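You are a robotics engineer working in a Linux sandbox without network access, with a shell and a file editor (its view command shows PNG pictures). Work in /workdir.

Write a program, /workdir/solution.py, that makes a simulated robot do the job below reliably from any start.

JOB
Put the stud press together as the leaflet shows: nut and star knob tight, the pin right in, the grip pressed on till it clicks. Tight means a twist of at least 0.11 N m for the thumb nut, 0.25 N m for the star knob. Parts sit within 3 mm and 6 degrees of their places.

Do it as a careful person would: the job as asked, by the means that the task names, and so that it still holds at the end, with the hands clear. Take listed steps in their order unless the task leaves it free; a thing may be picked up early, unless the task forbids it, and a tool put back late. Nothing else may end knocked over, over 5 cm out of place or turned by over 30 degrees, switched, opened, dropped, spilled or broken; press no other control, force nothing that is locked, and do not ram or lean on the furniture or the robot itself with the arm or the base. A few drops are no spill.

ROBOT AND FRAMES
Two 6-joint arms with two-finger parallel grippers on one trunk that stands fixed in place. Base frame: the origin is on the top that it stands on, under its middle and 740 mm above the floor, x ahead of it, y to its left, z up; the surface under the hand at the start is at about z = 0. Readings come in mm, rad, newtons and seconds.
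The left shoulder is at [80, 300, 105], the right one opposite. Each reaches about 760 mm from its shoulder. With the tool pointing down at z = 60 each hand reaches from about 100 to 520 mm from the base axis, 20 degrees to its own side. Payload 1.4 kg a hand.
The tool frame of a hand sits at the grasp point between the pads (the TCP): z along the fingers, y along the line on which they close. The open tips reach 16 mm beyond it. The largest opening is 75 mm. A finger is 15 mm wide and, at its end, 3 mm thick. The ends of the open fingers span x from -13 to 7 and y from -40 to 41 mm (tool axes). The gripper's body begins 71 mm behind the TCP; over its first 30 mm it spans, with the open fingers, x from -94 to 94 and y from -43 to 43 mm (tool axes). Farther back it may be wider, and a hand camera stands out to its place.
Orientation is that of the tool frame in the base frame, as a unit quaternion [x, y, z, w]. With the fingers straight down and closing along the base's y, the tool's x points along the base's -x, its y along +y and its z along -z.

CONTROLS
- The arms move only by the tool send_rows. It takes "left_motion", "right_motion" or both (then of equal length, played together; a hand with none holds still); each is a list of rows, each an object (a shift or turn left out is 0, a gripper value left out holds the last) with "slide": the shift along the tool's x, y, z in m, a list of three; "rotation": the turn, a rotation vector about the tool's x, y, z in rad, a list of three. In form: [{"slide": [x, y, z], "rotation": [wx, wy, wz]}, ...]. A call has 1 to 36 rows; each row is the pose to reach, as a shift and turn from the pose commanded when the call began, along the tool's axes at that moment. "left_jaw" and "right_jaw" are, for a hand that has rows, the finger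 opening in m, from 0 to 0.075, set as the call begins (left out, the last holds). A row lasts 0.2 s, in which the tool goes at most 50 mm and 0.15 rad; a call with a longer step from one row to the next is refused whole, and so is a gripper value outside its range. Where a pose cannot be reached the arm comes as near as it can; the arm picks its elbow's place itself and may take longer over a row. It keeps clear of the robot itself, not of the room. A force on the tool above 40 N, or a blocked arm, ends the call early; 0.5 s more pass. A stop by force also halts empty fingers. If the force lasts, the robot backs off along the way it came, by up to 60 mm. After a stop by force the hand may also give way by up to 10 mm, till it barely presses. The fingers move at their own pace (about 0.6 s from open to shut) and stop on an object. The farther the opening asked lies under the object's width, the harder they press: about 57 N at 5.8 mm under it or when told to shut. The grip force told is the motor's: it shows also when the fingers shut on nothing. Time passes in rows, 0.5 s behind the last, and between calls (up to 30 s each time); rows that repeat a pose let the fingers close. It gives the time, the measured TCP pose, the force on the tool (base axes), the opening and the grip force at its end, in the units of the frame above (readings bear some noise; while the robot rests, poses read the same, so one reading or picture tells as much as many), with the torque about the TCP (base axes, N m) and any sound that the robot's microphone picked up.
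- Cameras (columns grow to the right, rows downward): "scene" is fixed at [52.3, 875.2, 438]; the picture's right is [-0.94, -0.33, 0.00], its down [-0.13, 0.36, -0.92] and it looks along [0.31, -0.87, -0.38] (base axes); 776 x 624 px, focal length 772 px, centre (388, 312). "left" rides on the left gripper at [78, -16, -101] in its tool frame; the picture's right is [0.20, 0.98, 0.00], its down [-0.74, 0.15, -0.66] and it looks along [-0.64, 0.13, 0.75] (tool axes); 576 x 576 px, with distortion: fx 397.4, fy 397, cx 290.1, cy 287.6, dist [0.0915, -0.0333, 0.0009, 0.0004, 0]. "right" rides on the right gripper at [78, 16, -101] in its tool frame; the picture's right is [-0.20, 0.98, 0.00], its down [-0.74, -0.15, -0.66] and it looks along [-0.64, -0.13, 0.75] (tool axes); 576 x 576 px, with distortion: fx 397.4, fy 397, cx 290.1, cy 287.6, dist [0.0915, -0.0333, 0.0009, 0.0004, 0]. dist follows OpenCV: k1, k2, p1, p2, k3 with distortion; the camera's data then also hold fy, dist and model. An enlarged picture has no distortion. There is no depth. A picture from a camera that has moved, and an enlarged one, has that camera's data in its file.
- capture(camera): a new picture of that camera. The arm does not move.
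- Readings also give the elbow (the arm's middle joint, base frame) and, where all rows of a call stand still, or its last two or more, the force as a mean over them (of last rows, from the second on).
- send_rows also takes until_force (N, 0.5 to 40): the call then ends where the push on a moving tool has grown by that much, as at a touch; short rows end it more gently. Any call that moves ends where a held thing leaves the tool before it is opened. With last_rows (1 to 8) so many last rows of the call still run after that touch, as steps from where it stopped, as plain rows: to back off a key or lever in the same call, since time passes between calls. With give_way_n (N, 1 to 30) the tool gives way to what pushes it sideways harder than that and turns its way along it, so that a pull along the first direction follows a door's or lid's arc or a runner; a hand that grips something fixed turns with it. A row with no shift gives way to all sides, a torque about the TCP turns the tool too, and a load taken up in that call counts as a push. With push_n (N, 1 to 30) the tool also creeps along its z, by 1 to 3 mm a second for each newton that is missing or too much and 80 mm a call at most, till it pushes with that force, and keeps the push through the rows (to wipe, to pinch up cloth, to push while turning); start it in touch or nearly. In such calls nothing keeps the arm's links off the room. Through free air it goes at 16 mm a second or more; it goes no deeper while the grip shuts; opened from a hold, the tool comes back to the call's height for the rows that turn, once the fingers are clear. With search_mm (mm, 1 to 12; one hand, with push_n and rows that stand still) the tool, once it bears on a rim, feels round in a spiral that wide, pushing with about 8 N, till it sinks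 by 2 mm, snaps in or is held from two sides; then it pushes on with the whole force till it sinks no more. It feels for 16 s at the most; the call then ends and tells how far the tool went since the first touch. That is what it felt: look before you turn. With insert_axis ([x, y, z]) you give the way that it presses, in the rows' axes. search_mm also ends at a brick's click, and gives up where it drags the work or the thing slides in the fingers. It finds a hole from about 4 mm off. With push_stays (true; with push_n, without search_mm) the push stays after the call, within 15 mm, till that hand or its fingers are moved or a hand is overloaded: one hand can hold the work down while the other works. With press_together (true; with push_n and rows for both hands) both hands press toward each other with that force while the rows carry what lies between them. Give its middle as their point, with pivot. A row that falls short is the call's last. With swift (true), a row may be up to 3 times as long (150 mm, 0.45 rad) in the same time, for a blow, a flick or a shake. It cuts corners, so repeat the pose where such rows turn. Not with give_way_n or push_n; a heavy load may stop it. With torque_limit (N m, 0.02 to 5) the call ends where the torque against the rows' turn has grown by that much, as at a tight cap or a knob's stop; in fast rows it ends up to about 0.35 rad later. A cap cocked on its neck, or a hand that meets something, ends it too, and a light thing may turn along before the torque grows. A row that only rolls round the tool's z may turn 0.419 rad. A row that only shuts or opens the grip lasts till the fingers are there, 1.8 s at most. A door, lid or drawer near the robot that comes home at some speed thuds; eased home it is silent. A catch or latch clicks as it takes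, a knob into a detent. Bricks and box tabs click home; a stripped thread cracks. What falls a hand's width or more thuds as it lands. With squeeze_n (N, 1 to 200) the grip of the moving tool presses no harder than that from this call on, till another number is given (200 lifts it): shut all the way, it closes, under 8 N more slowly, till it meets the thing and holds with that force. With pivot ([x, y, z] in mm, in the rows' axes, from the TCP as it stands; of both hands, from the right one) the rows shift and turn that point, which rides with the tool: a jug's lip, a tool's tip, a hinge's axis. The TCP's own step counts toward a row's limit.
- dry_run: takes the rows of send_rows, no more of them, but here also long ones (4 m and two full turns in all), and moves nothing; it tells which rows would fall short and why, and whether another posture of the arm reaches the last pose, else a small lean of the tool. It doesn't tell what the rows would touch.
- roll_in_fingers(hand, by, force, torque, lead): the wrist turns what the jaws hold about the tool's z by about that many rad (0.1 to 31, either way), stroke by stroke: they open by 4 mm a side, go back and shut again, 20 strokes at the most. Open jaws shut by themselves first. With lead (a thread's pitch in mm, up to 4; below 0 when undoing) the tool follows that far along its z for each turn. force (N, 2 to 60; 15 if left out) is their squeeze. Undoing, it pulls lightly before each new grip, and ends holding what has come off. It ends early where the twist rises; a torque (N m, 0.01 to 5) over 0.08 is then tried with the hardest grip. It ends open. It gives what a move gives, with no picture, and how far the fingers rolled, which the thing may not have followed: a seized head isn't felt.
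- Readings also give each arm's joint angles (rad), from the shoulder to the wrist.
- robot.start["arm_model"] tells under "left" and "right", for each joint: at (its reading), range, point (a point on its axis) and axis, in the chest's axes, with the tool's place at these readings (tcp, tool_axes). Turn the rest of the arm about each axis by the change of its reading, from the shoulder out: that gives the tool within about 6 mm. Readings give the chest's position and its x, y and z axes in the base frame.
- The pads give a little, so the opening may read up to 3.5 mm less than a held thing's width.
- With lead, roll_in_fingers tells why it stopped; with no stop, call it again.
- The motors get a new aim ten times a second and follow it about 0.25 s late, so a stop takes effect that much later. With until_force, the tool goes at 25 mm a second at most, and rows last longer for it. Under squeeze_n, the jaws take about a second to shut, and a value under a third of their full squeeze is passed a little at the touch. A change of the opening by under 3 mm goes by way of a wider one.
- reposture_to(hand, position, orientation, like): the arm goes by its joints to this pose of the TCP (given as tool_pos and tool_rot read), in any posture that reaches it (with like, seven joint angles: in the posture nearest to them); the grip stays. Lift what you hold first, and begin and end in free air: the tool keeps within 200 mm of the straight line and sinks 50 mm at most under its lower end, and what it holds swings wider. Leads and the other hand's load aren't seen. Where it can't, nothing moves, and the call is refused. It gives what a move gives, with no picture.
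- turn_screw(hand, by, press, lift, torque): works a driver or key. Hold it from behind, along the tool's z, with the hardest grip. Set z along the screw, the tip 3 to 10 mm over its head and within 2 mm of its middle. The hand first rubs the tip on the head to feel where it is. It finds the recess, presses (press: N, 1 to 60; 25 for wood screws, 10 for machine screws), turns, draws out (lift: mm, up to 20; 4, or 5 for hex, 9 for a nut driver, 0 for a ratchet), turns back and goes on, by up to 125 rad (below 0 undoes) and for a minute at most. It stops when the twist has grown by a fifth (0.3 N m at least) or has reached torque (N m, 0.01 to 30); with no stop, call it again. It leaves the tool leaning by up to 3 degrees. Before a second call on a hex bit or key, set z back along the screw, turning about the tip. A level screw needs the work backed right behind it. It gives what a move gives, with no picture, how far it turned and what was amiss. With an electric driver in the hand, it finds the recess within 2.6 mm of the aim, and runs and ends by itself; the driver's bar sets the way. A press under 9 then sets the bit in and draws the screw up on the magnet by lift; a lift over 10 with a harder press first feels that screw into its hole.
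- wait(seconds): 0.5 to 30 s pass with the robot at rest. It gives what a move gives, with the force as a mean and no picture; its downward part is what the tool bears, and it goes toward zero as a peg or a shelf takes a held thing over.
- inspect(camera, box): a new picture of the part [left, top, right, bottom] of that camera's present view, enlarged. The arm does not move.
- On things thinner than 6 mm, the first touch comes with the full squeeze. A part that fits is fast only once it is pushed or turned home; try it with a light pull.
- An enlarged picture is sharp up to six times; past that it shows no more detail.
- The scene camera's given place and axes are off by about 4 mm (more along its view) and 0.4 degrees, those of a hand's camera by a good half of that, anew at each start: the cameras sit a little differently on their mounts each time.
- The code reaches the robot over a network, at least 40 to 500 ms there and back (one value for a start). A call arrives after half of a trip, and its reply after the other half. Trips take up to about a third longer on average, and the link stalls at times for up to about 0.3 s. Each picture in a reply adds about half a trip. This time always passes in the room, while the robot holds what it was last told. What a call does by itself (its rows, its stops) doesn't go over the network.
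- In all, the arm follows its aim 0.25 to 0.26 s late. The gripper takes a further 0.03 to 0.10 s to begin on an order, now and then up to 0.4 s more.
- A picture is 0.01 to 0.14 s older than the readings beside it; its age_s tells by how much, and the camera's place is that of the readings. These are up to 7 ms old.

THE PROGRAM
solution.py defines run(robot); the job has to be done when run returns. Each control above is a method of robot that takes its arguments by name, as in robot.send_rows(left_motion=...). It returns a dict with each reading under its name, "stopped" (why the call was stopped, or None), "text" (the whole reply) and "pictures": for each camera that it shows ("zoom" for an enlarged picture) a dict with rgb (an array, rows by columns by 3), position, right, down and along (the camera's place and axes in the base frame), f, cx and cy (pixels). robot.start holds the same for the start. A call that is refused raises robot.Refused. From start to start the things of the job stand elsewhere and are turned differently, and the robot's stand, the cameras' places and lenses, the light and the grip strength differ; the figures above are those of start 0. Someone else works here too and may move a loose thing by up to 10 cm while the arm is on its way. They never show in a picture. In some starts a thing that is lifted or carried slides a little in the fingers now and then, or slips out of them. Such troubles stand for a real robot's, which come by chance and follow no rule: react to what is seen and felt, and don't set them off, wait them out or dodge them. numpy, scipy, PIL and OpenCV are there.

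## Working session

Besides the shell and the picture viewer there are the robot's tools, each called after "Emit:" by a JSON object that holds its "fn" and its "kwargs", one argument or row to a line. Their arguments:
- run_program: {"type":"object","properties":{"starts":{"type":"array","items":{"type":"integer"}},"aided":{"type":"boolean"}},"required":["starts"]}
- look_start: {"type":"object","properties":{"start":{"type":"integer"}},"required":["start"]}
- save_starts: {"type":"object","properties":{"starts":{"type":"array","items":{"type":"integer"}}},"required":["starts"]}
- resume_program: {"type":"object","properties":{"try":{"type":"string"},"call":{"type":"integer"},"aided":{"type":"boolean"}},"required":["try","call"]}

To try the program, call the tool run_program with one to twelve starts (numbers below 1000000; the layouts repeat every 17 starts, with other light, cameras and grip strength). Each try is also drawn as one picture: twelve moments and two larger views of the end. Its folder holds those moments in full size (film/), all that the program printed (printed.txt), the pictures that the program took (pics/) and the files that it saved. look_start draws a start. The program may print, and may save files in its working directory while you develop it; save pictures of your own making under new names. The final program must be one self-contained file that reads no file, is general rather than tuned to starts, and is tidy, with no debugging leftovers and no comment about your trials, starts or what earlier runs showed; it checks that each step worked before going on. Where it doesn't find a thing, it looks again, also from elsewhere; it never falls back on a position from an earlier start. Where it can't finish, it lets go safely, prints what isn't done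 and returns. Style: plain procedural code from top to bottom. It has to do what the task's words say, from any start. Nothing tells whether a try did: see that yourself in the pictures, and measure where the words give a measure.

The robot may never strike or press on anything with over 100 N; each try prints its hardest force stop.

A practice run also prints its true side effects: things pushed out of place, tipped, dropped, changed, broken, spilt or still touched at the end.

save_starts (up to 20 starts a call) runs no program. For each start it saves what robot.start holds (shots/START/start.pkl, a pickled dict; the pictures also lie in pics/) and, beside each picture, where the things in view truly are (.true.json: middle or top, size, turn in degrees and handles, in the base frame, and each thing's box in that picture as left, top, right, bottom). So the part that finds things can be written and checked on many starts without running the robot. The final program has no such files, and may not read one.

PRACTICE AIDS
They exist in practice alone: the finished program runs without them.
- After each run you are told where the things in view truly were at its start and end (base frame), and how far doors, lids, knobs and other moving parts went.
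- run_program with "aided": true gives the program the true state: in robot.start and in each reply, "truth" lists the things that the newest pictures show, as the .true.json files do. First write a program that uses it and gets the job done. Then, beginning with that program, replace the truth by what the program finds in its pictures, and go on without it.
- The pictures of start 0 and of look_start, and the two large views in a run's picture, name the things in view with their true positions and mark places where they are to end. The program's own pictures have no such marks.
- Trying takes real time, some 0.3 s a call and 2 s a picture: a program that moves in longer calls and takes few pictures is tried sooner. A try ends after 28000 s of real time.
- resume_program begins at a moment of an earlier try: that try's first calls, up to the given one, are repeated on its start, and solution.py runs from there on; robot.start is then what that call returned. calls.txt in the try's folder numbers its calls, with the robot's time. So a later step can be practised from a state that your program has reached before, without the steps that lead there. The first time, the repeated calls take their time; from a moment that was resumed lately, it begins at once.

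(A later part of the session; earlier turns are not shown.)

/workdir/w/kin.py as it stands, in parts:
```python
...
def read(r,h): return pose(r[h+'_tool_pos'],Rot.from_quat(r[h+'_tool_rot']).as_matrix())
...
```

```bash
cd /workdir && grep -n "hand's way" -B22 -A6 src/*.py | cut -c1-170 | head -70; grep -n "TROUBLE something" -B9 runs/032_start119/log.txt | cut -c1-170 | head -70
```

```text
src/03_motion.py-95-    dip = max(((goal - true_chain(arm, here + extra)[0]) @ arm.grasp)[:3, 3] @ way, 0)
src/03_motion.py-96-    far = rate * (10 + dip)
src/03_motion.py-97-    return np.array([far, far, far + extra, far + extra, *np.outer([10, 7.5, 5, 2.5, 0], rate)])
src/03_motion.py-98-
src/03_motion.py-99-
src/03_motion.py-100-def settle(cell, arm, goal, within, tries=4):
src/03_motion.py-101-    """Goes to a true tool pose in free air, and takes out what the soft joints leave at the TCP or a held part's tip."""
src/03_motion.py-102-    tip = arm.grasp if arm.holds else np.eye(4)
src/03_motion.py-103-    for _ in range(tries):
src/03_motion.py-104-        slide(cell, arm, goal)
src/03_motion.py-105-        miss = difference(goal @ tip, arm.tool @ tip)
src/03_motion.py-106-        log('    settle', miss[:3], miss[3:] / DEG)  #DEV
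src/03_motion.py-107-        if norm(miss[:3]) < within and norm(miss[3:]) < (0.5 + within) * DEG:
src/03_motion.py-108-            break
src/03_motion.py-109-        correct(arm, goal, 0.8)
src/03_motion.py-110-
src/03_motion.py-111-
src/03_motion.py-112-def correct(arm, goal, share):
src/03_motion.py-113-    """Lets the command lead by a share of what the tool misses a pose by. Friction alone never calls for much."""
src/03_motion.py-114-    arm.trim = arm.trim + share * (joints_for(arm, goal) - arm.joints)
src/03_motion.py-115-    if np.any(abs(arm.trim) > [0.04, 0.05, 0.05, 0.12, 0.12, 0.12]):
src/03_motion.py-116-        arm.trim = np.zeros(6)
src/03_motion.py:117:        raise Trouble(f"something is in the {arm.name} hand's way")
src/03_motion.py-118-
src/03_motion.py-119-
src/03_motion.py-120-def jaws(cell, arm, opening, squeeze=200.0):
src/03_motion.py-121-    """Sets the fingers and waits till they are there."""
src/03_motion.py-122-    send(cell, arm, [arm.aim] * (6 if opening == 0 else 3), opening, squeeze_n=float(squeeze))
src/03_motion.py-123-
244-[924]     settle [-3.55  3.83 -6.62] [ 0.85  1.16 -0.07]
245-[925]     settle [-2.52  4.33 -6.24] [0.94 0.87 0.25]
246-[926]     settle [-2.4   4.55 -5.85] [1.21 0.86 0.19]
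247-[928]   grasp head 1 match 0.26 [-1.91  0.13  3.55  0.01 -0.9   0.08] gap 24.80
248-[928]       pic 36
249-[928]  plan head 0.52 None left 0
250-[929] SNAP held head call 406 t 1096.50 cpu 95.96
251-[935]     settle [-24.23   3.29   0.08] [0.26 5.21 0.64]
252-[936]     settle [-21.53   3.3   -1.55] [0.57 4.29 0.35]
253:[936] TROUBLE something is in the left hand's way 
254-[940] SNAP before head call 413 t 1111.20 cpu 96.34
255-[940]  plan head 1.22 None left 0
256-[941] SNAP held head call 414 t 1112.80 cpu 96.69
257-[944]     settle [-23.92   3.52   0.03] [0.84 5.55 0.16]
258-[945]     settle [-22.09   3.97   0.29] [0.5  4.36 0.81]
259:[945] TROUBLE something is in the left hand's way 
260-[959]     settle [ -8.8   20.29 -17.13] [ 4.01  2.35 -0.1 ]
261-[961]     settle [ -9.12  20.31 -15.61] [ 4.74  2.69 -0.21]
262-[963]     settle [ -6.88  20.95 -14.68] [5.19 2.05 0.17]
263:[963] TROUBLE something is in the left hand's way 
264-[999]     settle [-16.53  -4.   -17.27] [-1.68  5.11  0.39]
265-[1001]     settle [-13.82  -4.59 -15.32] [-1.65  4.21 -0.02]
266:[1001] TROUBLE something is in the left hand's way 
267-[1024]     settle [ -7.28  17.44 -17.46] [ 4.39  2.62 -0.49]
268-[1026]     settle [ -5.75  17.6  -16.89] [4.17 1.94 0.11]
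269:[1026] TROUBLE something is in the left hand's way 
```

```bash
cd /workdir && sed -n 222,310p runs/032_start119/log.txt | cut -c1-190; cat src/02_arm.py src/03_motion.py
```

```text
[885]    anchor right 0.69 390.13 [ 0.49 -0.87  0.68]
[885]   seated nut match 0.85 [0.28 0.25 0.34] [-0.19  0.16  0.28 -0.26  0.22 -4.56]
[885]       pic 32
[891]    anchor left 0.70 452.56 [-0.67 -0.58 -0.22]
[892]    anchor right 0.70 414.62 [ 0.4  -0.92  0.75]
[892]   seated nut match 0.84 [0.12 0.42 0.93] [-0.41 -0.12  0.12 -0.73  0.59 -4.43]
[892]       pic 33
[893] SNAP before head call 381 t 1036.20 cpu 92.43
[905]  close head 2 match 0.66 0.00 [ 0.48 -0.81  0.54 -0.05 -0.04  0.19] [404.5  -41.97   0.79]
[905]       pic 34
[906]  plan head 1.19 pick_up left 0
[911]     settle [-0.77 -3.27  3.08] [-0.29 -0.17 -0.21]
[912]     settle [1.75 0.56 2.93] [-0.03 -0.04 -0.18]
[913]     settle [1.84 1.41 0.88] [ 0.24 -0.01  0.01]
[913]     settle [ 1.36  1.36 -0.02] [0.14 0.03 0.1 ]
[914]   hover head left match 0.68 585.69 [-1.49  0.52 -0.01  0.01  0.    0.06]
[914]       pic 35
[915]     settle [-0.11 -0.56 -3.29] [0.26 0.08 0.18]
[916]     settle [-2.07 -0.7   0.69] [-0.17  0.29 -0.02]
[916]     settle [-1.3   0.06  1.  ] [ 0.11  0.04 -0.01]
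[919]   shut 24.80 of 24.60 56.80 [-0.37  0.5   0.78  0.13  0.13 -0.01]
[923]     settle [-5.51  4.8  -6.85] [ 1.06  1.62 -0.07]
[924]     settle [-3.55  3.83 -6.62] [ 0.85  1.16 -0.07]
[925]     settle [-2.52  4.33 -6.24] [0.94 0.87 0.25]
[926]     settle [-2.4   4.55 -5.85] [1.21 0.86 0.19]
[928]   grasp head 1 match 0.26 [-1.91  0.13  3.55  0.01 -0.9   0.08] gap 24.80
[928]       pic 36
[928]  plan head 0.52 None left 0
[929] SNAP held head call 406 t 1096.50 cpu 95.96
[935]     settle [-24.23   3.29   0.08] [0.26 5.21 0.64]
[936]     settle [-21.53   3.3   -1.55] [0.57 4.29 0.35]
[936] TROUBLE something is in the left hand's way 
[940] SNAP before head call 413 t 1111.20 cpu 96.34
[940]  plan head 1.22 None left 0
[941] SNAP held head call 414 t 1112.80 cpu 96.69
[944]     settle [-23.92   3.52   0.03] [0.84 5.55 0.16]
[945]     settle [-22.09   3.97   0.29] [0.5  4.36 0.81]
[945] TROUBLE something is in the left hand's way 
[959]     settle [ -8.8   20.29 -17.13] [ 4.01  2.35 -0.1 ]
[961]     settle [ -9.12  20.31 -15.61] [ 4.74  2.69 -0.21]
[963]     settle [ -6.88  20.95 -14.68] [5.19 2.05 0.17]
[963] TROUBLE something is in the left hand's way 
[999]     settle [-16.53  -4.   -17.27] [-1.68  5.11  0.39]
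[1001]     settle [-13.82  -4.59 -15.32] [-1.65  4.21 -0.02]
[1001] TROUBLE something is in the left hand's way 
[1024]     settle [ -7.28  17.44 -17.46] [ 4.39  2.62 -0.49]
[1026]     settle [ -5.75  17.6  -16.89] [4.17 1.94 0.11]
[1026] TROUBLE something is in the left hand's way 
[1027] SNAP before head call 437 t 1189.40 cpu 114.48
[1027]  plan head 1.22 None left 0
[1029] SNAP held head call 438 t 1190.90 cpu 114.67
[1036] SOUND 439 heard: thud
[1036] STOP left stopped in row 21 (left hand): the held thing left the tool; the commanded pose is now the measured one [-0.5  0.3 -0.4] 
[1036] TROUBLE the head slipped out of the fingers 
[1041] SNAP before head call 444 t 1207.10 cpu 115.43
[1191] hunt head (0.74, 198, 69, 25, 1.0) (0.7, 198, 69, 25, 1.0) (0.54, 219, 69, 25, 1.0)
[1210]  close head 2 match 0.73 0.00 [ 0.1  -0.04  1.37  0.03 -0.01 -0.04] [157.7   67.28   1.45]
[1210]       pic 37
[1211]  plan head 1.19 pick_up left 0
[1221]     settle [-0.48  0.73 -0.29] [ 0.57 -0.09  0.02]
[1222]   hover head left match 0.71 592.97 [-0.59 -1.06 -0.01  0.    0.    0.07]
[1222]       pic 38
[1223]     settle [0.21 1.12 0.01] [-0.05  0.3   0.23]
[1224]     settle [-0.36  0.34  0.08] [-0.16  0.29  0.2 ]
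[1227]   shut 24.80 of 24.60 57.20 [-0.05  0.29  0.26  0.01 -0.03 -0.01]
[1233]     settle [-0.24 -0.23  0.87] [ 0.07 -0.13 -0.12]
[1234]   grasp head 1 match 0.71 [-1.05  0.17  2.11 -0.05 -0.4   0.1 ] gap 24.80
[1234]       pic 39
[1234]  plan head 0.48 None left 0
[1236] SNAP held head call 536 t 1441.40 cpu 139.95
[1248]     settle [-3.62  1.85 -2.15] [0.21 1.12 0.48]
[1250]     settle [-1.5   1.04 -0.33] [0.28 0.29 0.18]
[1260]   grasp head 2 match 0.77 [ 1.27  0.19 -1.06 -0.87  0.72 -0.21] gap 24.80
[1260]       pic 40
[1263] SNAP hover head call 544 t 1459.80 cpu 141.15
[1269]    anchor left 0.00 0.00 [0. 0. 0.]
[1269]    anchor right 0.76 218.72 [0.91 0.4  2.19]
[1270]   grasp head 2 match 0.65 [ 1.31 -0.1   2.12  0.24  0.12  0.  ] gap 24.80
[1270]       pic 41
[1270]    line [-0.17 -0.99  3.61 -0.01 -0.72 -0.28]
[1277]    anchor left 0.00 0.00 [0. 0. 0.]
[1278]    anchor right 0.76 216.34 [0.96 0.41 2.13]
[1278]   grasp head 2 match 0.65 [ 0.01  0.12 -0.1  -0.04  0.06  0.02] gap 24.80
[1278]       pic 42
[1278]    line [ 0.04  0.18  0.05 -0.14 -0.16  0.24]
[1284]    feed 0 35.09 [ 0.31  0.81 35.09  0.03 -0.01  0.06] [ 1.78 -0.9  -2.87]
[1286]    feed 0 26.65 [ 0.21  0.97 26.65  0.03 -0.    0.02] [ 1.75 -0.41 -3.44]
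[1288]    feed 0 17.90 [ 0.    0.27 17.9   0.04 -0.01  0.06] [ 2.37 -0.48 -3.58]
[1290]    feed 0 9.42 [ 0.36  0.6   9.42  0.12 -0.04  0.21] [ 2.03 -0.45 -3.89]
# ---------------------------------------------------------------- the arms' geometry

SHOULDER_OUT, SHOULDER_UP, UPPER_ARM, FOREARM, WRIST_LINK = 20.0, 105.0, 264.0, 252.3, 74.1
WRIST_TO_TCP = np.array([44.05, 0.0, 166.2])
JOINT_LOW = np.array([-2.4, -1.536, 0.12, -1.295, -1.45, -2.059])
JOINT_HIGH = np.array([2.4, 2.059, 2.814, 1.776, 1.45, 2.059])
PARK = np.array([0, -0.7, 1.66, 1.54, 0, 0])
PLAY = np.array([0.11, 0.06, 0.1, 0.11, 0.09, 0.0]) * DEG
STIFFNESS = np.array([75, 75, 75, 9.7, 10, 9.7])

# An arm's errors: shift and turn of its foot, joint offsets, shift and turn of its camera, sag per N m.
FOOT, OFFSETS, MOUNT, SAG = slice(0, 6), slice(6, 12), slice(12, 18), slice(18, 22)
ERROR_USUAL = np.r_[0, 0, 0, 0, -1.0, np.zeros(13), 0.05, 0.07, 0.23, 0.87] * DEG
ERROR_SPREAD = np.r_[10, 10, 3, np.array([0.3, 0.5, 0.5, 0.3, 1, 1, 3, 3, 3]) * DEG,
                     3.0, 1.5, 3.5, np.array([0.2, 0.2, 0.2, 0.015, 0.02, 0.05, 0.1]) * DEG]


def chain(joints):
    """Tool pose and the points shoulder, elbow, wrist, wrist centre, in the frame of the arm's foot."""
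    joints = np.asarray(joints, float)
    pitch = np.cumsum(joints[..., 1:4], axis=-1)
    links = np.array([UPPER_ARM, FOREARM, WRIST_LINK])
    zero = np.zeros(joints.shape[:-1] + (1,))
    out = SHOULDER_OUT + np.concatenate([zero, np.cumsum(links * np.sin(pitch), axis=-1)], axis=-1)
    up = SHOULDER_UP + np.concatenate([zero, np.cumsum(links * np.cos(pitch), axis=-1)], axis=-1)
    points = np.stack([out * np.cos(joints[..., :1]), out * np.sin(joints[..., :1]), up], axis=-1)
    axes = (rot(joints[..., :1] * Z) @ rot(pitch[..., 2:] * Y)
            @ rot(joints[..., 4:5] * X) @ rot(joints[..., 5:] * Z))
    return pose(points[..., 3, :] + axes @ WRIST_TO_TCP, axes), points


def wrapped(angle):
    return (angle + np.pi) % (2 * np.pi) - np.pi


def unchain(tool):
    """Joint angles for tool poses in the frame of the arm's foot; out of reach, the elbow comes out straight."""
    axes = tool[..., :3, :3]
    centre = tool[..., :3, 3] - axes @ WRIST_TO_TCP
    turret = np.arctan2(centre[..., 1], centre[..., 0])
    local = rot(-turret[..., None] * Z) @ axes
    pitch = np.arctan2(local[..., 0, 2], local[..., 2, 2])
    sway = -np.arcsin(np.clip(local[..., 1, 2], -1, 1))
    roll = np.arctan2(local[..., 1, 0], local[..., 1, 1])
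    out = np.hypot(centre[..., 0], centre[..., 1]) - SHOULDER_OUT - WRIST_LINK * np.sin(pitch)
    up = centre[..., 2] - SHOULDER_UP - WRIST_LINK * np.cos(pitch)
    elbow = np.arccos(np.clip((out ** 2 + up ** 2 - UPPER_ARM ** 2 - FOREARM ** 2) / (2 * UPPER_ARM * FOREARM), -1, 1))
    shoulder = np.arctan2(out, up) - np.arctan2(FOREARM * np.sin(elbow), UPPER_ARM + FOREARM * np.cos(elbow))
    return np.stack([turret, shoulder, elbow, wrapped(pitch - shoulder - elbow), sway, roll], axis=-1)


def joint_errors(errors, joints):
    """How far the joints truly stand from their readings: their offsets, and play and sag under the arm's weight."""
    upright = np.array(joints, float)
    upright[..., 0] = 0
    tool, points = chain(upright)
    hand = apply(tool, [-44.0, 0.0, -100.0])
    shoulder, elbow, wrist, centre = np.moveaxis(points[..., 0], -1, 0)
    at_wrist = 0.8 * (centre - wrist) + 0.7 * (hand[..., 0] - wrist)
    at_elbow = at_wrist + 2.0 * (wrist - elbow)
    at_shoulder = at_elbow + 3.2 * (elbow - shoulder)
    sideways = -0.7 * hand[..., 1] * np.cos(upright[..., 1:4].sum(axis=-1))
    result = np.zeros_like(upright) + errors[OFFSETS]
    load = 9.8e-3 * np.stack([at_shoulder, at_elbow, at_wrist, sideways], axis=-1)
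    result[..., 1:5] += errors[SAG] * load + PLAY[1:5] * np.tanh(load / [0.6, 0.3, 0.05, 0.05])
    return result


def true_chain(arm, joints, errors=None):
    """Where the tool and the arm's joints truly are at these joint readings."""
    errors = arm.errors if errors is None else errors
    foot = nudged(arm.foot, errors[FOOT])
    tool, points = chain(joints + joint_errors(errors, joints))
    return foot @ tool, apply(foot, points)


def joints_for(arm, tool):
    """The joint readings at which the tool truly has these poses."""
    joints = unchain(inverse(nudged(arm.foot, arm.errors[FOOT])) @ tool)
    return joints - joint_errors(arm.errors, joints - joint_errors(arm.errors, joints))


def joint_room(joints):
    """How far the joint nearest to one of its ends is from it."""
    return np.minimum(joints - JOINT_LOW, JOINT_HIGH - joints).min(axis=-1)


def yielding(joints, point, force):
    """How far the soft joints trail their command while the hand exerts a force at a point of the tool's frame."""
    places = apply(chain(joints[..., None, :] + 1e-3 * np.eye(7, 6, -1))[0], point)
    return (places[..., 1:, :] - places[..., :1, :]) @ force / STIFFNESS


def droop(joints, weight):
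    """How far the tool hangs under its command with a load. From some 50 mm on, the robot takes the arm for blocked."""
    return norm((chain(joints + yielding(joints, 10 * Z, weight * Z))[0] - chain(joints)[0])[..., :3, 3])


def camera_pose(arm, joints, errors=None):
    errors = arm.errors if errors is None else errors
    return true_chain(arm, joints, errors)[0] @ nudged(arm.mount, errors[MOUNT])


def told_tool(reply, hand):
    return pose(reply[hand + "_tool_pos"], Rotation.from_quat(reply[hand + "_tool_rot"]).as_matrix())


def told_camera(picture):
    axes = np.array([picture["right"], picture["down"], picture["along"]]).T
    return pose(picture["position"], Rotation.from_matrix(axes).as_matrix())


def new_arm(start, hand):
    """An arm: aim is the pose that it was last told, meant the joint readings that this was to bring about."""
    foot = pose(np.r_[start["arm_model"][hand]["point"][0][:2], 0])
    joints = unchain(inverse(foot) @ told_tool(start, hand))
    mount = inverse(told_tool(start, hand)) @ told_camera(start["pictures"][hand])
    return Record(name=hand, foot=foot, mount=mount, errors=ERROR_USUAL.copy(), joints=joints, motors=joints,
                  aim=told_tool(start, hand), meant=joints, trim=np.zeros(6), bias=np.zeros(6), run_up=None,
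                  tool=None, force=np.zeros(3), torque=np.zeros(3), gap=75.0,
                  holds=None, grasp=None, width=0.0, stays=False, booked=[], reserved=[], came=[PARK],
                  balked=np.zeros((0, 6)))


def note_joints(arm, joints):
    arm.joints, arm.tool = joints, true_chain(arm, joints)[0]
    if arm.holds:
        arm.holds.pose = arm.tool @ arm.grasp


def take_readings(cell, reply):
    """Notes what a reply tells of both arms. The turret trails its motor by its play."""
    for arm in cell.arms.values():
        arm.motors = unchain(inverse(arm.foot) @ told_tool(reply, arm.name))
        turret, *rest = arm.motors + arm.bias
        note_joints(arm, np.r_[np.clip(arm.joints[0], turret - PLAY[0], turret + PLAY[0]), rest])
        arm.force = np.array(reply.get(arm.name + "_mean force", reply[arm.name + "_ft_force"]))
        arm.torque = np.array(reply[arm.name + "_torque"])
        arm.gap = reply[arm.name + "_finger_gap"]
        arm.squeeze = reply[arm.name + "_grip_force"]  #DEV
    return reply
# ---------------------------------------------------------------- moving

RUN_UP = np.array([0.6, 1.0, 1.0, 0.8, 0.7, 0.7]) * DEG


def told_pose(arm, joints):
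    """The tool pose that the robot reads, and is to be told, at these joint readings."""
    return arm.foot @ chain(joints)[0]


def load_lead(arm, joints):
    """How far the command has to lead for the soft joints to bear what the hand holds."""
    return yielding(joints, apply(arm.grasp, arm.holds.shape.middle), arm.holds.weight * Z) if arm.holds else 0


def send(cell, arm, aims, jaw=None, **options):
    """Rows through these told poses, in as many calls as it takes. Tells whether a torque limit ended them.

    Any other stop is trouble, and so is a lost part.
    """
    if jaw is not None:
        options[arm.name + "_jaw"] = float(np.clip(jaw, 0, 75)) / 1000
    for first in range(0, len(aims), 36):
        steps = inverse(arm.aim) @ np.array(aims[first:first + 36])
        rows = [{"slide": (step[:3, 3] / 1000).tolist(), "rotation": rotvec(step).tolist()} for step in steps]
        reply = take_readings(cell, cell.robot.send_rows(**{arm.name + "_motion": rows}, **options))
        arm.aim = last = np.array(aims[first + len(rows) - 1])
        heard = reply["text"].partition("heard:")[2].partition("\n")[0]
        cell.clicked = "snap" in heard or "click" in heard or cell.clicked and "pop" not in heard
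        if reply["stopped"] or "out of reach" in reply["text"]:
            log('STOP', arm.name, reply["stopped"], arm.force, reply["text"][-200:] if not reply["stopped"] else '')  #DEV
            arm.aim, arm.meant = told_pose(arm, arm.motors + load_lead(arm, arm.motors)), arm.joints
        record(arm)  #DEV
        for each in cell.arms.values():
            if each.holds and each.gap < 0.1 * each.width:
                lost, each.holds, each.stays = each.holds, None, False
                lost.pose, lost.fitted = None, False
                raise Trouble(f"the {lost.name} slipped out of the fingers")
        if reply["stopped"] and "torque_limit" in options and norm(arm.force) < 20:
            return "left the tool" not in reply["stopped"]
        if reply["stopped"] or "leant on" in reply["text"] or norm((arm.aim - last)[:3, 3]) > 10:
            arm.trim = np.zeros(6)
            if "would meet" in reply["text"]:
                arm.balked = np.r_[arm.balked, [arm.joints]]
            raise Trouble(f"the {arm.name} arm fell short: {reply['stopped'] or 'it can go no farther'}")
    return False


def line(start, goal, pace):
    """Poses along the straight way, so many mm a row at the most."""
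    step = difference(goal, start)
    count = int(max(norm(step[:3]) / pace, norm(step[3:]) / min(0.12, pace / 60))) + 1
    return nudged(start, np.outer(np.arange(1, count + 1) / count, step))


def trace(cell, arm, joints, push=np.zeros(3), **options):
    """Goes through these joint readings, a row each, bearing the load and pushing with it or with the fingertips."""
    lead = arm.trim + yielding(joints, arm.grasp[:3, 3] if arm.holds else 12 * Z, push) + load_lead(arm, joints)
    aims, arm.meant = told_pose(arm, np.clip(joints + lead, JOINT_LOW, JOINT_HIGH)), joints[-1]
    arm.joints = [arm.joints, *joints[abs(joints[:, 0] - joints[-1, 0]) > 0.45 * DEG]][-1]
    return send(cell, arm, [*line(arm.aim, aims[0], 6.0), *aims[1:], aims[-1], aims[-1]], **options)


def recentre(arm):
    """In free air an empty hand's command lies where the tool is read to be; mends the bookkeeping where it has drifted."""
    off = difference(told_pose(arm, arm.motors), arm.aim)
    share = np.repeat([1 if norm(off[:3]) > 4 else 0.2, 1 if norm(off[3:]) > 1.5 * DEG else 0.15], 3)
    arm.aim = nudged(arm.aim, off * share)


def swing(cell, arm, goal, **options):
    """Takes all joints to these readings together, starting and ending gently."""
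    joints, arm.trim = np.linspace(arm.joints, goal, 400), np.zeros(6)
    way = told_pose(arm, joints)
    strides, pace = inverse(way[:-1]) @ way[1:], 25.0 if arm.holds else 38.0
    effort = np.r_[0, np.cumsum(np.maximum(norm(strides[:, :3, 3]) / pace, norm(rotvec(strides)) / 0.12))]
    count = int(effort[-1]) + 3
    speed = np.minimum(1, np.minimum(np.arange(1, count + 1), np.arange(count, 0, -1)) / 3)
    marks = np.searchsorted(effort, np.cumsum(speed)[:-1] / speed.sum() * effort[-1])
    trace(cell, arm, joints[[*marks, -1, -1]], **options)
    if not arm.holds and norm(arm.force) < 6:
        recentre(arm)


def slide(cell, arm, goal, pace=6.0, **options):
    """Goes straight to a true tool pose."""
    trace(cell, arm, joints_for(arm, line(true_chain(arm, arm.meant)[0], goal, pace)), **options)


def run_up(arm, goal, way):
    """Rows of joint offsets that come in along the way with every joint in motion, so that friction and play repeat."""
    here = joints_for(arm, goal)
    rate = joints_for(arm, shifted(goal, way)) - here
    extra = np.sign(rate) * np.maximum(RUN_UP - abs(10 * rate), 0)
    dip = max(((goal - true_chain(arm, here + extra)[0]) @ arm.grasp)[:3, 3] @ way, 0)
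    far = rate * (10 + dip)
    return np.array([far, far, far + extra, far + extra, *np.outer([10, 7.5, 5, 2.5, 0], rate)])


def settle(cell, arm, goal, within, tries=4):
    """Goes to a true tool pose in free air, and takes out what the soft joints leave at the TCP or a held part's tip."""
    tip = arm.grasp if arm.holds else np.eye(4)
    for _ in range(tries):
        slide(cell, arm, goal)
        miss = difference(goal @ tip, arm.tool @ tip)
        log('    settle', miss[:3], miss[3:] / DEG)  #DEV
        if norm(miss[:3]) < within and norm(miss[3:]) < (0.5 + within) * DEG:
            break
        correct(arm, goal, 0.8)


def correct(arm, goal, share):
    """Lets the command lead by a share of what the tool misses a pose by. Friction alone never calls for much."""
    arm.trim = arm.trim + share * (joints_for(arm, goal) - arm.joints)
    if np.any(abs(arm.trim) > [0.04, 0.05, 0.05, 0.12, 0.12, 0.12]):
        arm.trim = np.zeros(6)
        raise Trouble(f"something is in the {arm.name} hand's way")


def jaws(cell, arm, opening, squeeze=200.0):
    """Sets the fingers and waits till they are there."""
    send(cell, arm, [arm.aim] * (6 if opening == 0 else 3), opening, squeeze_n=float(squeeze))


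def let_go(cell, arm, gap):
    """Takes the strain off the hand and opens the fingers."""
    arm.holds, arm.stays, arm.trim = None, False, np.zeros(6)
    trace(cell, arm, arm.motors[None])
    jaws(cell, arm, gap)
```

```bash
cd /workdir/runs/032_start119 && sed -n 396,422p calls.txt | cut -c1-200; grep -n "" replies.txt | sed -n 1,3p | cut -c1-400; wc -l replies.txt rec.txt; grep -n "def record" -A8 ../../w/devlog.py
```

```text
396 1078.2 s send_rows
397 1079.6 s send_rows
398 1081.0 s send_rows
399 1083.2 s send_rows
400 1087.6 s send_rows
401 1089.0 s send_rows
402 1090.6 s send_rows
403 1092.3 s send_rows
404 1093.9 s send_rows
405 1094.2 s inspect
406 1096.5 s wait
407 1101.4 s send_rows
408 1103.6 s send_rows
409 1105.0 s send_rows
410 1106.8 s send_rows
411 1108.1 s wait
412 1109.9 s send_rows
413 1111.2 s wait
414 1112.8 s wait
415 1115.3 s send_rows
416 1116.7 s send_rows
417 1118.5 s send_rows
418 1119.8 s wait
419 1121.6 s send_rows
420 1126.9 s send_rows
421 1131.7 s send_rows
422 1133.3 s send_rows
1:# 1 send_rows {'left_motion': 11, 'left_jaw': 0.004} 
2:t: 9.6
3:left_tool_pos: [318.8, 302.3, 253.6]
  20739 replies.txt
    826 rec.txt
  21565 total
70:def record(arm):
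71-    if _LOG: open('rec.txt','a').write(' '.join(map(str,[SIDE[arm.name],int(arm.holds is not None),*unchain(inverse(arm.foot)@arm.aim),*arm.motors,*arm.force,*arm.torque]))+'\n')
```

```bash
cd /workdir && w/J 2 576 032_start119:35,36,38,39
```

```text
(no output)
```

View /workdir/w/m.png

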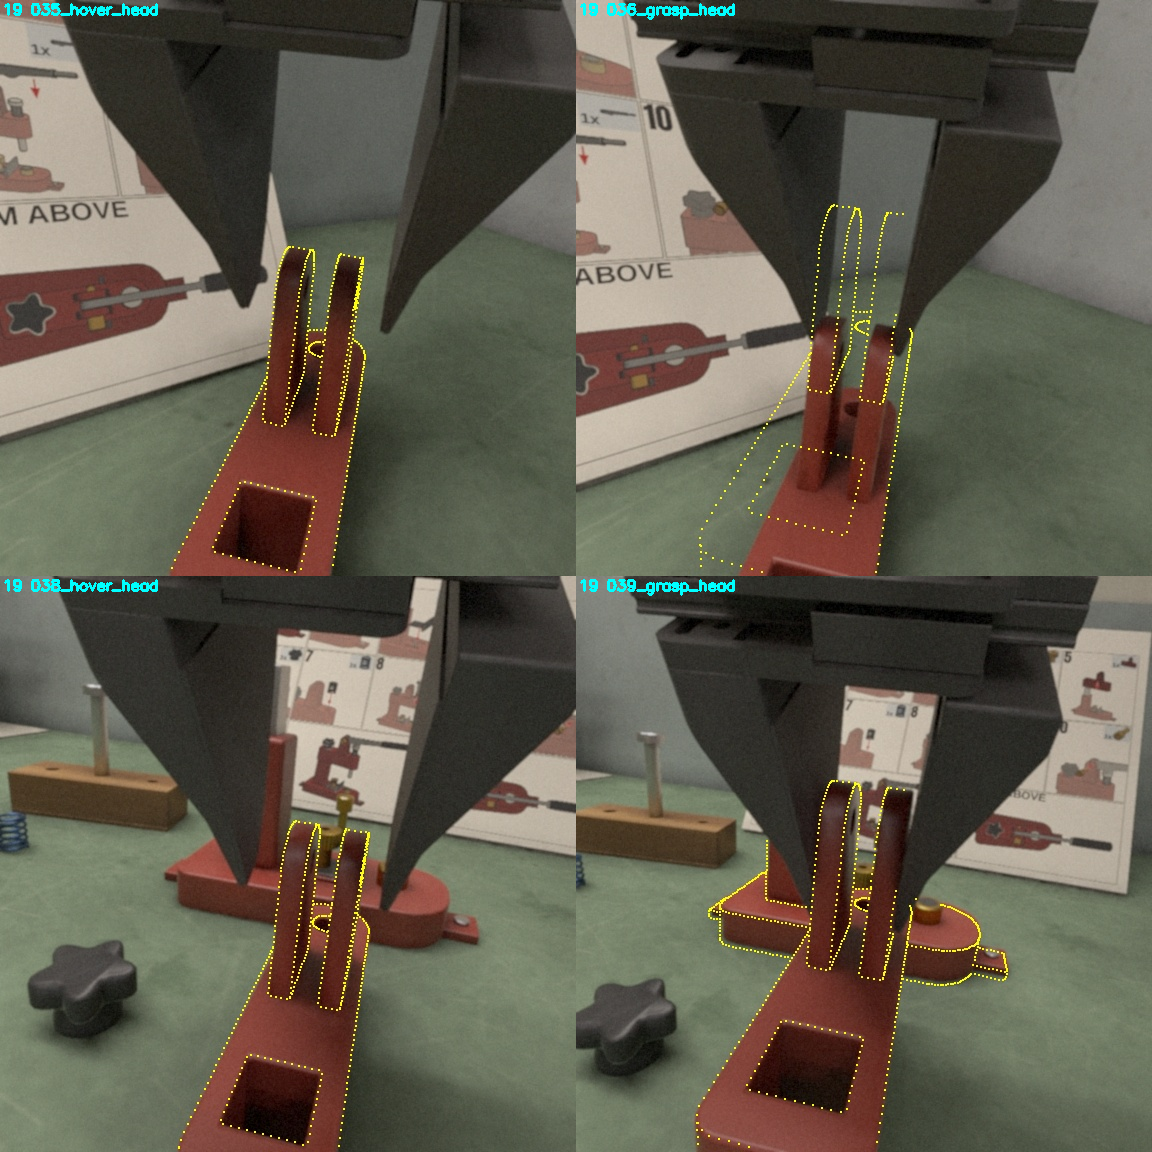

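```bash
cd /workdir/runs/032_start119 && python3 - <<'E'
import re
s=open('replies.txt').read()
bl=re.split(r'\n(?=# \d+ )',s)
for b in bl:
    n=int(b.split()[1])
    if 398<=n<=440:
        L=b.split('\n')
        g=lambda k:[l.split(': ',1)[1] for l in L if l.startswith(k)]
        extra=[l for l in L[1:] if l and not re.match(r'(t:|left_|right_|chest)',l)]
        print(L[0][:50],*g('left_tool_pos'),*g('left_ft_force'),*g('left_torque'),*g('left_finger'),*g('left_grip'),[e[:150] for e in extra])
E
cd /workdir; cat src/12_handling.py
```

```text
# 398 send_rows {'left_motion': 3}  [446.4, -80.6, 79.4] [0.1, -0.5, 1.2] [-0.01, -0.01, -0.01] 38.8 0.1 ["left joints allow a turn about the tool's z of: [1.92, -2.094]"]
# 399 send_rows {'left_motion': 6, 'squeeze_n': 20 [445.6, -80.5, 79.3] [-1.0, 1.8, -0.1] [-0.11, -0.14, -0.01] 24.8 56.8 ["left joints allow a turn about the tool's z of: [1.92, -2.094]"]
# 400 send_rows {'left_motion': 18}  [449.3, -83.1, 118.1] [0.9, -2.2, -3.3] [-0.03, -0.09, 0.0] 24.8 56.8 ["left joints allow a turn about the tool's z of: [1.92, -2.094]"]
# 401 send_rows {'left_motion': 3}  [449.2, -83.1, 118.0] [2.5, -2.7, -2.8] [0.02, 0.03, 0.02] 24.8 57.2 ["left joints allow a turn about the tool's z of: [1.92, -2.094]"]
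# 402 send_rows {'left_motion': 4}  [448.2, -82.0, 117.3] [0.3, 0.4, -2.2] [-0.09, -0.08, 0.01] 24.8 56.7 ["left joints allow a turn about the tool's z of: [1.92, -2.094]"]
# 403 send_rows {'left_motion': 4}  [448.3, -81.6, 116.8] [-0.8, 1.7, -2.2] [-0.03, -0.01, 0.05] 24.8 56.5 ["left joints allow a turn about the tool's z of: [1.92, -2.094]"]
# 404 send_rows {'left_motion': 4}  [448.3, -81.4, 116.6] [2.6, -1.5, 0.4] [0.0, 0.11, -0.06] 24.8 57.0 ["left joints allow a turn about the tool's z of: [1.92, -2.094]"]
# 405 inspect {'camera': 'left', 'box': [0, 0, 576 ['1.04 times; it has an f, cx and cy of its own']
# 406 wait {'seconds': 0.5}  [448.2, -81.4, 116.5] [1.5, -1.5, 0.6] [0.01, 0.06, 0.01] 24.8 56.9 []
# 407 send_rows {'left_motion': 19}  [371.2, 89.0, 231.4] [-0.3, -0.9, -4.2] [-0.05, 0.01, 0.0] 24.8 57.6 ["left joints allow a turn about the tool's z of: [0.873, -3.316]"]
# 408 send_rows {'left_motion': 7}  [368.9, 88.5, 235.9] [1.9, -0.5, -4.7] [-0.05, -0.24, -0.08] 24.8 57.2 ["left joints allow a turn about the tool's z of: [1.047, -3.316]"]
# 409 send_rows {'left_motion': 3}  [368.9, 88.5, 235.9] [1.9, 0.2, -5.1] [-0.04, -0.26, -0.07] 24.8 56.7 ["left joints allow a turn about the tool's z of: [1.047, -3.316]"]
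# 410 send_rows {'left_motion': 5}  [367.5, 88.9, 237.7] [5.1, 1.5, -4.7] [-0.03, -0.33, -0.2] 24.8 56.9 ["left joints allow a turn about the tool's z of: [1.047, -3.142]"]
# 411 wait {'seconds': 0.5}  [367.5, 88.9, 237.7] [4.4, 0.3, -4.5] [-0.02, -0.35, -0.15] 24.8 57.3 []
# 412 send_rows {'left_motion': 5}  [368.3, 88.5, 238.1] [2.8, 0.4, -3.3] [0.03, -0.19, -0.11] 24.8 57.4 ["left joints allow a turn about the tool's z of: [1.047, -3.142]"]
# 413 wait {'seconds': 0.5}  [368.3, 88.5, 238.1] [2.5, 0.0, -3.0] [0.02, -0.2, -0.16] 24.8 56.5 []
# 414 wait {'seconds': 0.5}  [368.3, 88.5, 238.1] [3.5, 0.7, -3.4] [0.02, -0.18, -0.14] 24.8 57.0 []
# 415 send_rows {'left_motion': 8}  [367.7, 87.8, 236.5] [2.0, 0.1, -4.7] [0.02, -0.16, -0.07] 24.8 56.9 ["left joints allow a turn about the tool's z of: [1.047, -3.316]"]
# 416 send_rows {'left_motion': 3}  [367.7, 87.8, 236.5] [2.1, 0.1, -4.3] [0.01, -0.22, -0.09] 24.8 57.1 ["left joints allow a turn about the tool's z of: [1.047, -3.316]"]
# 417 send_rows {'left_motion': 5}  [367.2, 87.5, 235.8] [3.2, 0.4, -5.1] [-0.01, -0.39, -0.15] 24.8 56.6 ["left joints allow a turn about the tool's z of: [1.047, -3.142]"]
# 418 wait {'seconds': 0.5}  [367.2, 87.5, 235.8] [3.6, 0.1, -5.0] [-0.04, -0.34, -0.15] 24.8 57.3 []
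# 419 send_rows {'left_motion': 5}  [368.5, 87.4, 235.6] [3.6, -0.6, -3.6] [0.0, -0.2, -0.13] 24.8 56.7 ["left joints allow a turn about the tool's z of: [1.047, -3.316]"]
# 420 send_rows {'left_motion': 15}  [339.1, 81.0, 367.9] [1.1, 0.0, -4.0] [0.09, 0.17, 0.0] 24.8 57.0 ["left joints allow a turn about the tool's z of: [1.047, -3.142]"]
# 421 send_rows {'left_motion': 20}  [185.6, -26.2, 120.2] [1.1, 0.9, 0.7] [0.09, 0.02, -0.07] 24.8 56.9 ["left joints allow a turn about the tool's z of: [2.443, -1.745]"]
# 422 send_rows {'left_motion': 4}  [188.1, -32.4, 120.0] [0.3, 0.1, 4.8] [0.24, -0.02, 0.01] 24.8 56.9 ["left joints allow a turn about the tool's z of: [2.443, -1.745]"]
# 423 send_rows {'left_motion': 6}  [187.6, -31.6, 119.1] [-1.4, 1.1, 9.1] [0.12, 0.0, -0.06] 24.8 56.8 ["left joints allow a turn about the tool's z of: [2.443, -1.745]"]
# 424 send_rows {'left_motion': 6}  [187.2, -31.4, 118.2] [-1.3, 4.3, 12.3] [0.02, -0.1, -0.05] 24.8 56.6 ["left joints allow a turn about the tool's z of: [2.443, -1.745]"]
# 425 wait {'seconds': 0.5}  [187.2, -31.4, 118.2] [-0.8, 2.7, 13.3] [0.09, -0.06, -0.05] 24.8 57.1 []
# 426 send_rows {'left_motion': 11}  [186.3, -28.4, 120.0] [0.2, 2.6, -2.8] [-0.1, -0.09, -0.01] 24.8 56.8 ["left joints allow a turn about the tool's z of: [2.443, -1.745]"]
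# 427 send_rows {'left_motion': 25}  [263.6, 153.1, 422.8] [-1.2, -0.2, -4.5] [0.09, 0.12, -0.01] 24.8 57.3 ["left joints allow a turn about the tool's z of: [1.92, -2.094]"]
# 428 send_rows {'left_motion': 24}  [234.5, 403.6, 116.0] [-0.1, -0.9, 3.2] [-0.16, 0.05, -0.05] 24.8 57.3 ["left joints allow a turn about the tool's z of: [1.047, -3.491]"]
# 429 send_rows {'left_motion': 4}  [235.0, 404.3, 114.5] [-3.6, 0.6, 12.7] [-0.36, 0.2, -0.19] 24.8 56.8 ["left joints allow a turn about the tool's z of: [1.047, -3.491]"]
# 430 send_rows {'left_motion': 6}  [233.9, 404.6, 111.9] [-8.8, -2.3, 20.1] [-0.28, 0.02, -0.1] 24.8 56.8 ["left joints allow a turn about the tool's z of: [1.047, -3.491]"]
# 431 wait {'seconds': 0.5}  [233.9, 404.6, 111.9] [-8.0, -3.6, 20.0] [-0.24, 0.04, -0.09] 24.8 56.9 []
# 432 send_rows {'left_motion': 7}  [235.2, 405.4, 115.3] [-0.9, -1.3, 3.0] [0.0, 0.05, 0.07] 24.8 57.2 ["left joints allow a turn about the tool's z of: [1.047, -3.491]"]
# 433 send_rows {'left_motion': 22}  [152.1, 120.0, 187.4] [0.6, 0.0, -6.1] [-0.05, -0.09, -0.02] 24.8 57.1 ["left joints allow a turn about the tool's z of: [2.793, -1.571]"]
# 434 send_rows {'left_motion': 12}  [184.4, 2.5, 120.3] [-1.1, 3.2, 1.9] [0.14, -0.09, 0.07] 24.8 56.8 ["left joints allow a turn about the tool's z of: [2.443, -1.92]"]
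# 435 send_rows {'left_motion': 4}  [188.1, -4.8, 120.2] [-0.6, 1.6, 5.4] [0.24, -0.07, 0.06] 24.8 56.6 ["left joints allow a turn about the tool's z of: [2.443, -1.92]"]
# 436 send_rows {'left_motion': 6}  [187.7, -5.3, 119.2] [-4.3, 3.6, 13.1] [0.21, -0.12, 0.1] 24.8 56.6 ["left joints allow a turn about the tool's z of: [2.443, -1.92]"]
# 437 wait {'seconds': 0.5}  [187.6, -5.3, 119.2] [-2.7, 3.6, 12.4] [0.23, -0.09, 0.12] 24.8 56.3 []
# 438 wait {'seconds': 0.5}  [187.6, -5.3, 119.2] [-2.0, 3.3, 11.2] [0.27, -0.13, 0.11] 24.8 57.3 []
# 439 send_rows {'left_motion': 24}  [306.1, 56.2, 312.3] [-0.5, 0.3, -0.4] [0.03, 0.0, 0.0] 0.0 43.6 ["left joints allow a turn about the tool's z of: [1.396, -2.793]", 'heard: thud', 'stopped in row 21 (left hand): the held thing left the tool; the commanded pose is now the measured one']
# 440 wait {'seconds': 0.5}  [306.2, 56.2, 312.3] [-1.3, 0.4, 0.1] [0.02, 0.03, -0.02] 0.0 44.0 []
# ---------------------------------------------------------------- taking, passing on and putting down


def measure_grasp(cell, arm, views):
    """Finds how the part lies in the fingers; it may have slid or swung between the pads."""
    thing, axes = arm.holds, arm.tool[:3, :3]
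    sights = sights_of(cell, thing, views)
    shifts, swings = ([2, 1, 2], [0.3, 4, 0.3]) if len(views) > 1 else ([1, 0.1, 1], [0.05, 3, 0.05])
    swings = axes * swings * DEG
    spread = np.block([[axes * shifts, np.cross(swings.T, (thing.pose - arm.tool)[:3, 3]).T], [np.zeros((3, 3)), swings]])
    match, place = refit(thing, sights, spread)
    log('  grasp', thing.name, len(views), 'match', match, difference(inverse(arm.tool) @ place, arm.grasp) / [1, 1, 1, DEG, DEG, DEG], 'gap', arm.gap)  #DEV
    show(cell, 'grasp', sights, thing, place)  #DEV
    if match > 0.25:
        arm.grasp, thing.pose = inverse(arm.tool) @ place, place


def take_hold(cell, arm, thing, grasp, width):
    """From in front of a part: makes sure that it is still there, goes in and shuts the fingers on it.

    Gives the pose in which it was seen.
    """
    giver = cell.arms[OTHER[arm.name]]
    settle(cell, arm, thing.pose @ inverse(grasp) @ pose(-BACK * Z), 1.5)
    views = [look(cell, each, outline_of(thing)) for each in (arm, giver) if each is arm or each.holds is thing]
    sights = sights_of(cell, thing, views)
    place = refit(thing, sights, loose(2, 1) if len(views) > 1 else loose(2, 1, 0.02, 0.01))[1]
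    match, length = edge_match(thing.shape, place, sights)
    log('  hover', thing.name, arm.name, 'match', match, length, difference(place, thing.pose) / [1, 1, 1, DEG, DEG, DEG])  #DEV
    show(cell, 'hover', sights, thing, place)  #DEV
    if match < 0.38 - 0.02 * thing.failures and length > 15:
        raise Trouble(f"the {thing.name} is no longer where it was")
    settle(cell, arm, place @ inverse(grasp) @ pose(-2 * Z), 1.0, 3)
    slide(cell, arm, place @ inverse(grasp))
    jaws(cell, arm, 0)
    log('  shut', arm.gap, 'of', width, arm.squeeze, difference(arm.tool, place @ inverse(grasp)) / [1, 1, 1, DEG, DEG, DEG])  #DEV
    if not max(width - 6, 0.1 * width) < arm.gap < width + 3:
        back_off(cell, arm, width + SPARE)
        raise Trouble(f"the fingers missed the {thing.name}")
    arm.holds, arm.grasp, arm.width = thing, grasp, width
    return place


def back_off(cell, arm, gap):
    """Lets go and draws the hand back along its axis."""
    let_go(cell, arm, gap)
    slide(cell, arm, arm.tool @ pose(-BACK * Z))
    arm.came.append(arm.meant)


def pick_up(cell, arm, thing, tool, width):
    lift = lift_for(cell, thing)
    park(cell, cell.arms[OTHER[arm.name]])
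    travel(cell, arm, joints_for(arm, tool @ pose(-BACK * Z)), width + SPARE)
    thing.checked, thing.handled = False, True
    take_hold(cell, arm, thing, inverse(tool) @ thing.pose, width)
    goal = shifted(arm.tool, lift)
    slide(cell, arm, goal, 3.0)
    arm.came.append(arm.meant)
    settle(cell, arm, goal, 3.0)
    measure_grasp(cell, arm, [look(cell, arm, outline_of(thing))])


def put_down(cell, arm, tool):
    """Sets the held part on the bench, with the hand in about this pose."""
    place = tool @ arm.grasp
    park(cell, cell.arms[OTHER[arm.name]])
    travel(cell, arm, joints_for(arm, shifted(tool, 30 * Z)))
    settle(cell, arm, shifted(tool, 20 * Z), 1.5)
    measure_grasp(cell, arm, [look(cell, arm, outline_of(arm.holds))])
    settle(cell, arm, shifted(place, 5 * Z) @ inverse(arm.grasp), 1.0)
    slide(cell, arm, shifted(place, -2 * Z) @ inverse(arm.grasp), 1.5)
    thing = arm.holds
    back_off(cell, arm, arm.width + SPARE)
    thing.pose = place


def hand_over(cell, giver, place, grasp, width):
    taker, thing = cell.arms[OTHER[giver.name]], giver.holds
    park(cell, taker)
    travel(cell, giver, joints_for(giver, place @ inverse(giver.grasp)))
    measure_grasp(cell, giver, [look(cell, giver, outline_of(thing))])
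    settle(cell, giver, place @ inverse(giver.grasp), 2.0)
    travel(cell, taker, joints_for(taker, thing.pose @ inverse(grasp) @ pose(-BACK * Z)), width + SPARE)
    take_hold(cell, taker, thing, grasp, width)
    taker.came.append(taker.meant)
    back_off(cell, giver, giver.width + LEAVE)
    measure_grasp(cell, taker, [look(cell, arm, outline_of(thing)) for arm in (taker, giver)])


def fingertip_poses(point, way, count):
    """Tool poses that have the shut fingertips at a point, and that point more or less along the way."""
    axes = Rotation.random(count, RANDOM).as_matrix()
    return pose(point, axes[axes[:, :, 2] @ way > 0.4]) @ pose([-1.5, 0, -16])


def useful_shoves(cell, thing, arms, plan):
    """Level shifts for which a lying part has room and after which it can be picked up, with their costs, best first."""
    others, core = standing_things(cell, [thing.name]), apply(thing.pose, thing.shape.core[:100])
    shoves = rot(np.outer(RANDOM.uniform(0, 2 * np.pi, 90), Z)) @ X * RANDOM.uniform(20, 50 + thing.shape.radius, (90, 1))
    shoves = shoves[[unexplained(others, np.linspace(core, core + shove, 8).reshape(-1, 3), 0.1).mean() > 0.97
                     for shove in shoves]]
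    costs = np.min([lying_options(cell, arm, thing, thing.grasps, shifted(thing.pose, 0.7 * shoves), 30 * Z)[0]
                    + plan.values[arm.name] for arm in arms], axis=(0, 2)) + 0.03 * norm(shoves)
    return [(costs[k], shoves[k]) for k in np.argsort(costs) if np.isfinite(costs[k])]


def shove_free(cell, thing, plan):
    """Pushes a part that the fingers cannot get round to where they can, with the shut fingertips."""
    arms, best = [arm for arm in cell.arms.values() if not arm.holds], (np.inf,)
    middle, skin = apply(thing.pose, thing.shape.middle), apply(thing.pose, thing.shape.skin)
    spaces = {arm.name: [surroundings(cell, arm, without, alone=True) for without in ([], [thing.name])] for arm in arms}
    for cost, shove in useful_shoves(cell, thing, arms, plan):
        way = unit(shove)
        behind = ((skin - middle) @ way)[abs((skin - middle) @ np.cross(way, Z)) < 6].min() - 9
        tools = fingertip_poses([*(middle + behind * way)[:2], max(skin[:, 2].min(), 0) + 4.5], -Z, 700)
        for arm in arms if cost < best[0] - 2 else []:
            with_it, without_it = spaces[arm.name]
            costs = (cost + handling_costs(cell, arm, with_it, tools, 0.0, 30 * Z) + tools[:, 2, 2] + 1
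                     + handling_costs(cell, arm, without_it, shifted(tools, shove), 0.0, -shove / 2))
            if costs.min() < best[0]:
                best = (costs.min(), arm, tools[costs.argmin()], shove)
    if np.isinf(best[0]):
        raise Trouble(f"the {thing.name} cannot be reached")
    _, arm, tool, shove = best
    log(' shove', thing.name, best[0], arm.name, shove, tool[:3, 2])  #DEV
    park(cell, cell.arms[OTHER[arm.name]])
    travel(cell, arm, joints_for(arm, tool @ pose(-BACK * Z)), 1.0)
    thing.pose, thing.checked, thing.handled = shifted(thing.pose, shove - 5 * unit(shove)), False, True
    settle(cell, arm, tool @ pose(-BACK * Z), 1.5)
    settle(cell, arm, tool, 1.5, 2)
    slide(cell, arm, shifted(tool, shove), 1.5)
    back_off(cell, arm, 1.0)


def holder_of(cell, thing):
    return next((arm for arm in cell.arms.values() if arm.holds is thing), None)


def present_grasp(arm):
    return Record(poses=arm.grasp[None], widths=np.array([arm.width]), costs=np.zeros(1))


def best_pick(cell, thing, plan):
    """The cheapest way to pick a lying part up: its cost, the move and the move's arguments."""
    options = []
    for arm in cell.arms.values():
        if not arm.holds:
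            costs, tools = lying_options(cell, arm, thing, thing.grasps, thing.pose[None], lift_for(cell, thing))
            k = np.argmin(costs[0] + plan.values[arm.name])
            options.append((costs[0, k] + plan.values[arm.name][k], pick_up, (arm, thing, tools[0, k], thing.grasps.widths[k])))
    return min(options, key=lambda option: option[0])


def best_carry(cell, arm, plan, haste):
    """The cheapest thing to do with a held part: its cost, the move (None: fit it) and the move's arguments."""
    thing, held = arm.holds, present_grasp(arm)
    costs, tools = seat_options(cell, arm, thing, held)
    options = [(costs.min() - haste, None, (arm, tools[0, costs.argmin()]))]
    if len(plan.places):
        costs, tools = lying_options(cell, arm, thing, held, plan.places, 30 * Z)
        k = np.argmin(costs[:, 0] + plan.onward)
        options.append((costs[k, 0] + plan.onward[k], put_down, (arm, tools[k, 0])))
    if plan.passing:
        costs, grasps = side_by_side(cell, arm, thing, held)
        values = costs[0] + plan.values[OTHER[arm.name]]
        for k in np.argsort(values)[:40]:
            grasp, width, least = grasps[k], thing.grasps.widths[k], min(option[0] for option in options)
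            if values[k] < least and (place := meeting_pose(cell, arm, grasp, width)) is not None:
                options.append((values[k], hand_over, (arm, place, grasp, width)))
    return min(options, key=lambda option: option[0])


def fetch(cell, thing):
    """Gets a part into a grasp in which it can be fitted. Gives the arm, and the tool's pose with the part in place."""
    plan = None
    for moves in range(12):
        arm = holder_of(cell, thing)
        if not arm:
            locate(cell, thing)
        plan = plan or make_plan(cell, thing, 0)
        for count in (24, 90, None):
            cost, move, arguments = best_carry(cell, arm, plan, 0.7 * moves) if arm else best_pick(cell, thing, plan)
            bearable = np.inf if len(plan.places) > 24 else 16 if len(plan.places) else 11 if plan.passing else 7
            if count is None or cost < bearable:
                break
            plan = make_plan(cell, thing, count)
        log(' plan', thing.name, cost, move and move.__name__, arguments[0].name, len(plan.places))  #DEV
        if np.isinf(cost) and np.isinf(list(plan.values.values())).all():
            break
        if np.isinf(cost) and arm:
            set_aside(cell, arm)
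        elif np.isinf(cost):
            shove_free(cell, thing, plan)
        elif move is None:
            return arguments
        else:
            move(cell, *arguments)
    raise Trouble(f"no way was found to get the {thing.name} to its place")


def set_aside(cell, arm):
    """Puts what a hand holds on a free place of the bench, on an edge if it cannot be laid flat."""
    for tilt in (0.0, 0.2, 0.6):
        places = free_places(cell, arm.holds, 400)
        places = nudged(places, RANDOM.normal(size=(len(places), 6)) * [0, 0, 0, tilt, tilt, 0])
        places[:, 2, 3] -= apply(places, arm.holds.shape.corners)[..., 2].min(axis=1)
        costs, tools = lying_options(cell, arm, arm.holds, present_grasp(arm), places, 30 * Z)
        if np.isfinite(costs.min(initial=np.inf)):
            return put_down(cell, arm, tools[costs.argmin(), 0])
    raise Trouble(f"there is no place to put the {arm.holds.name} down")
```

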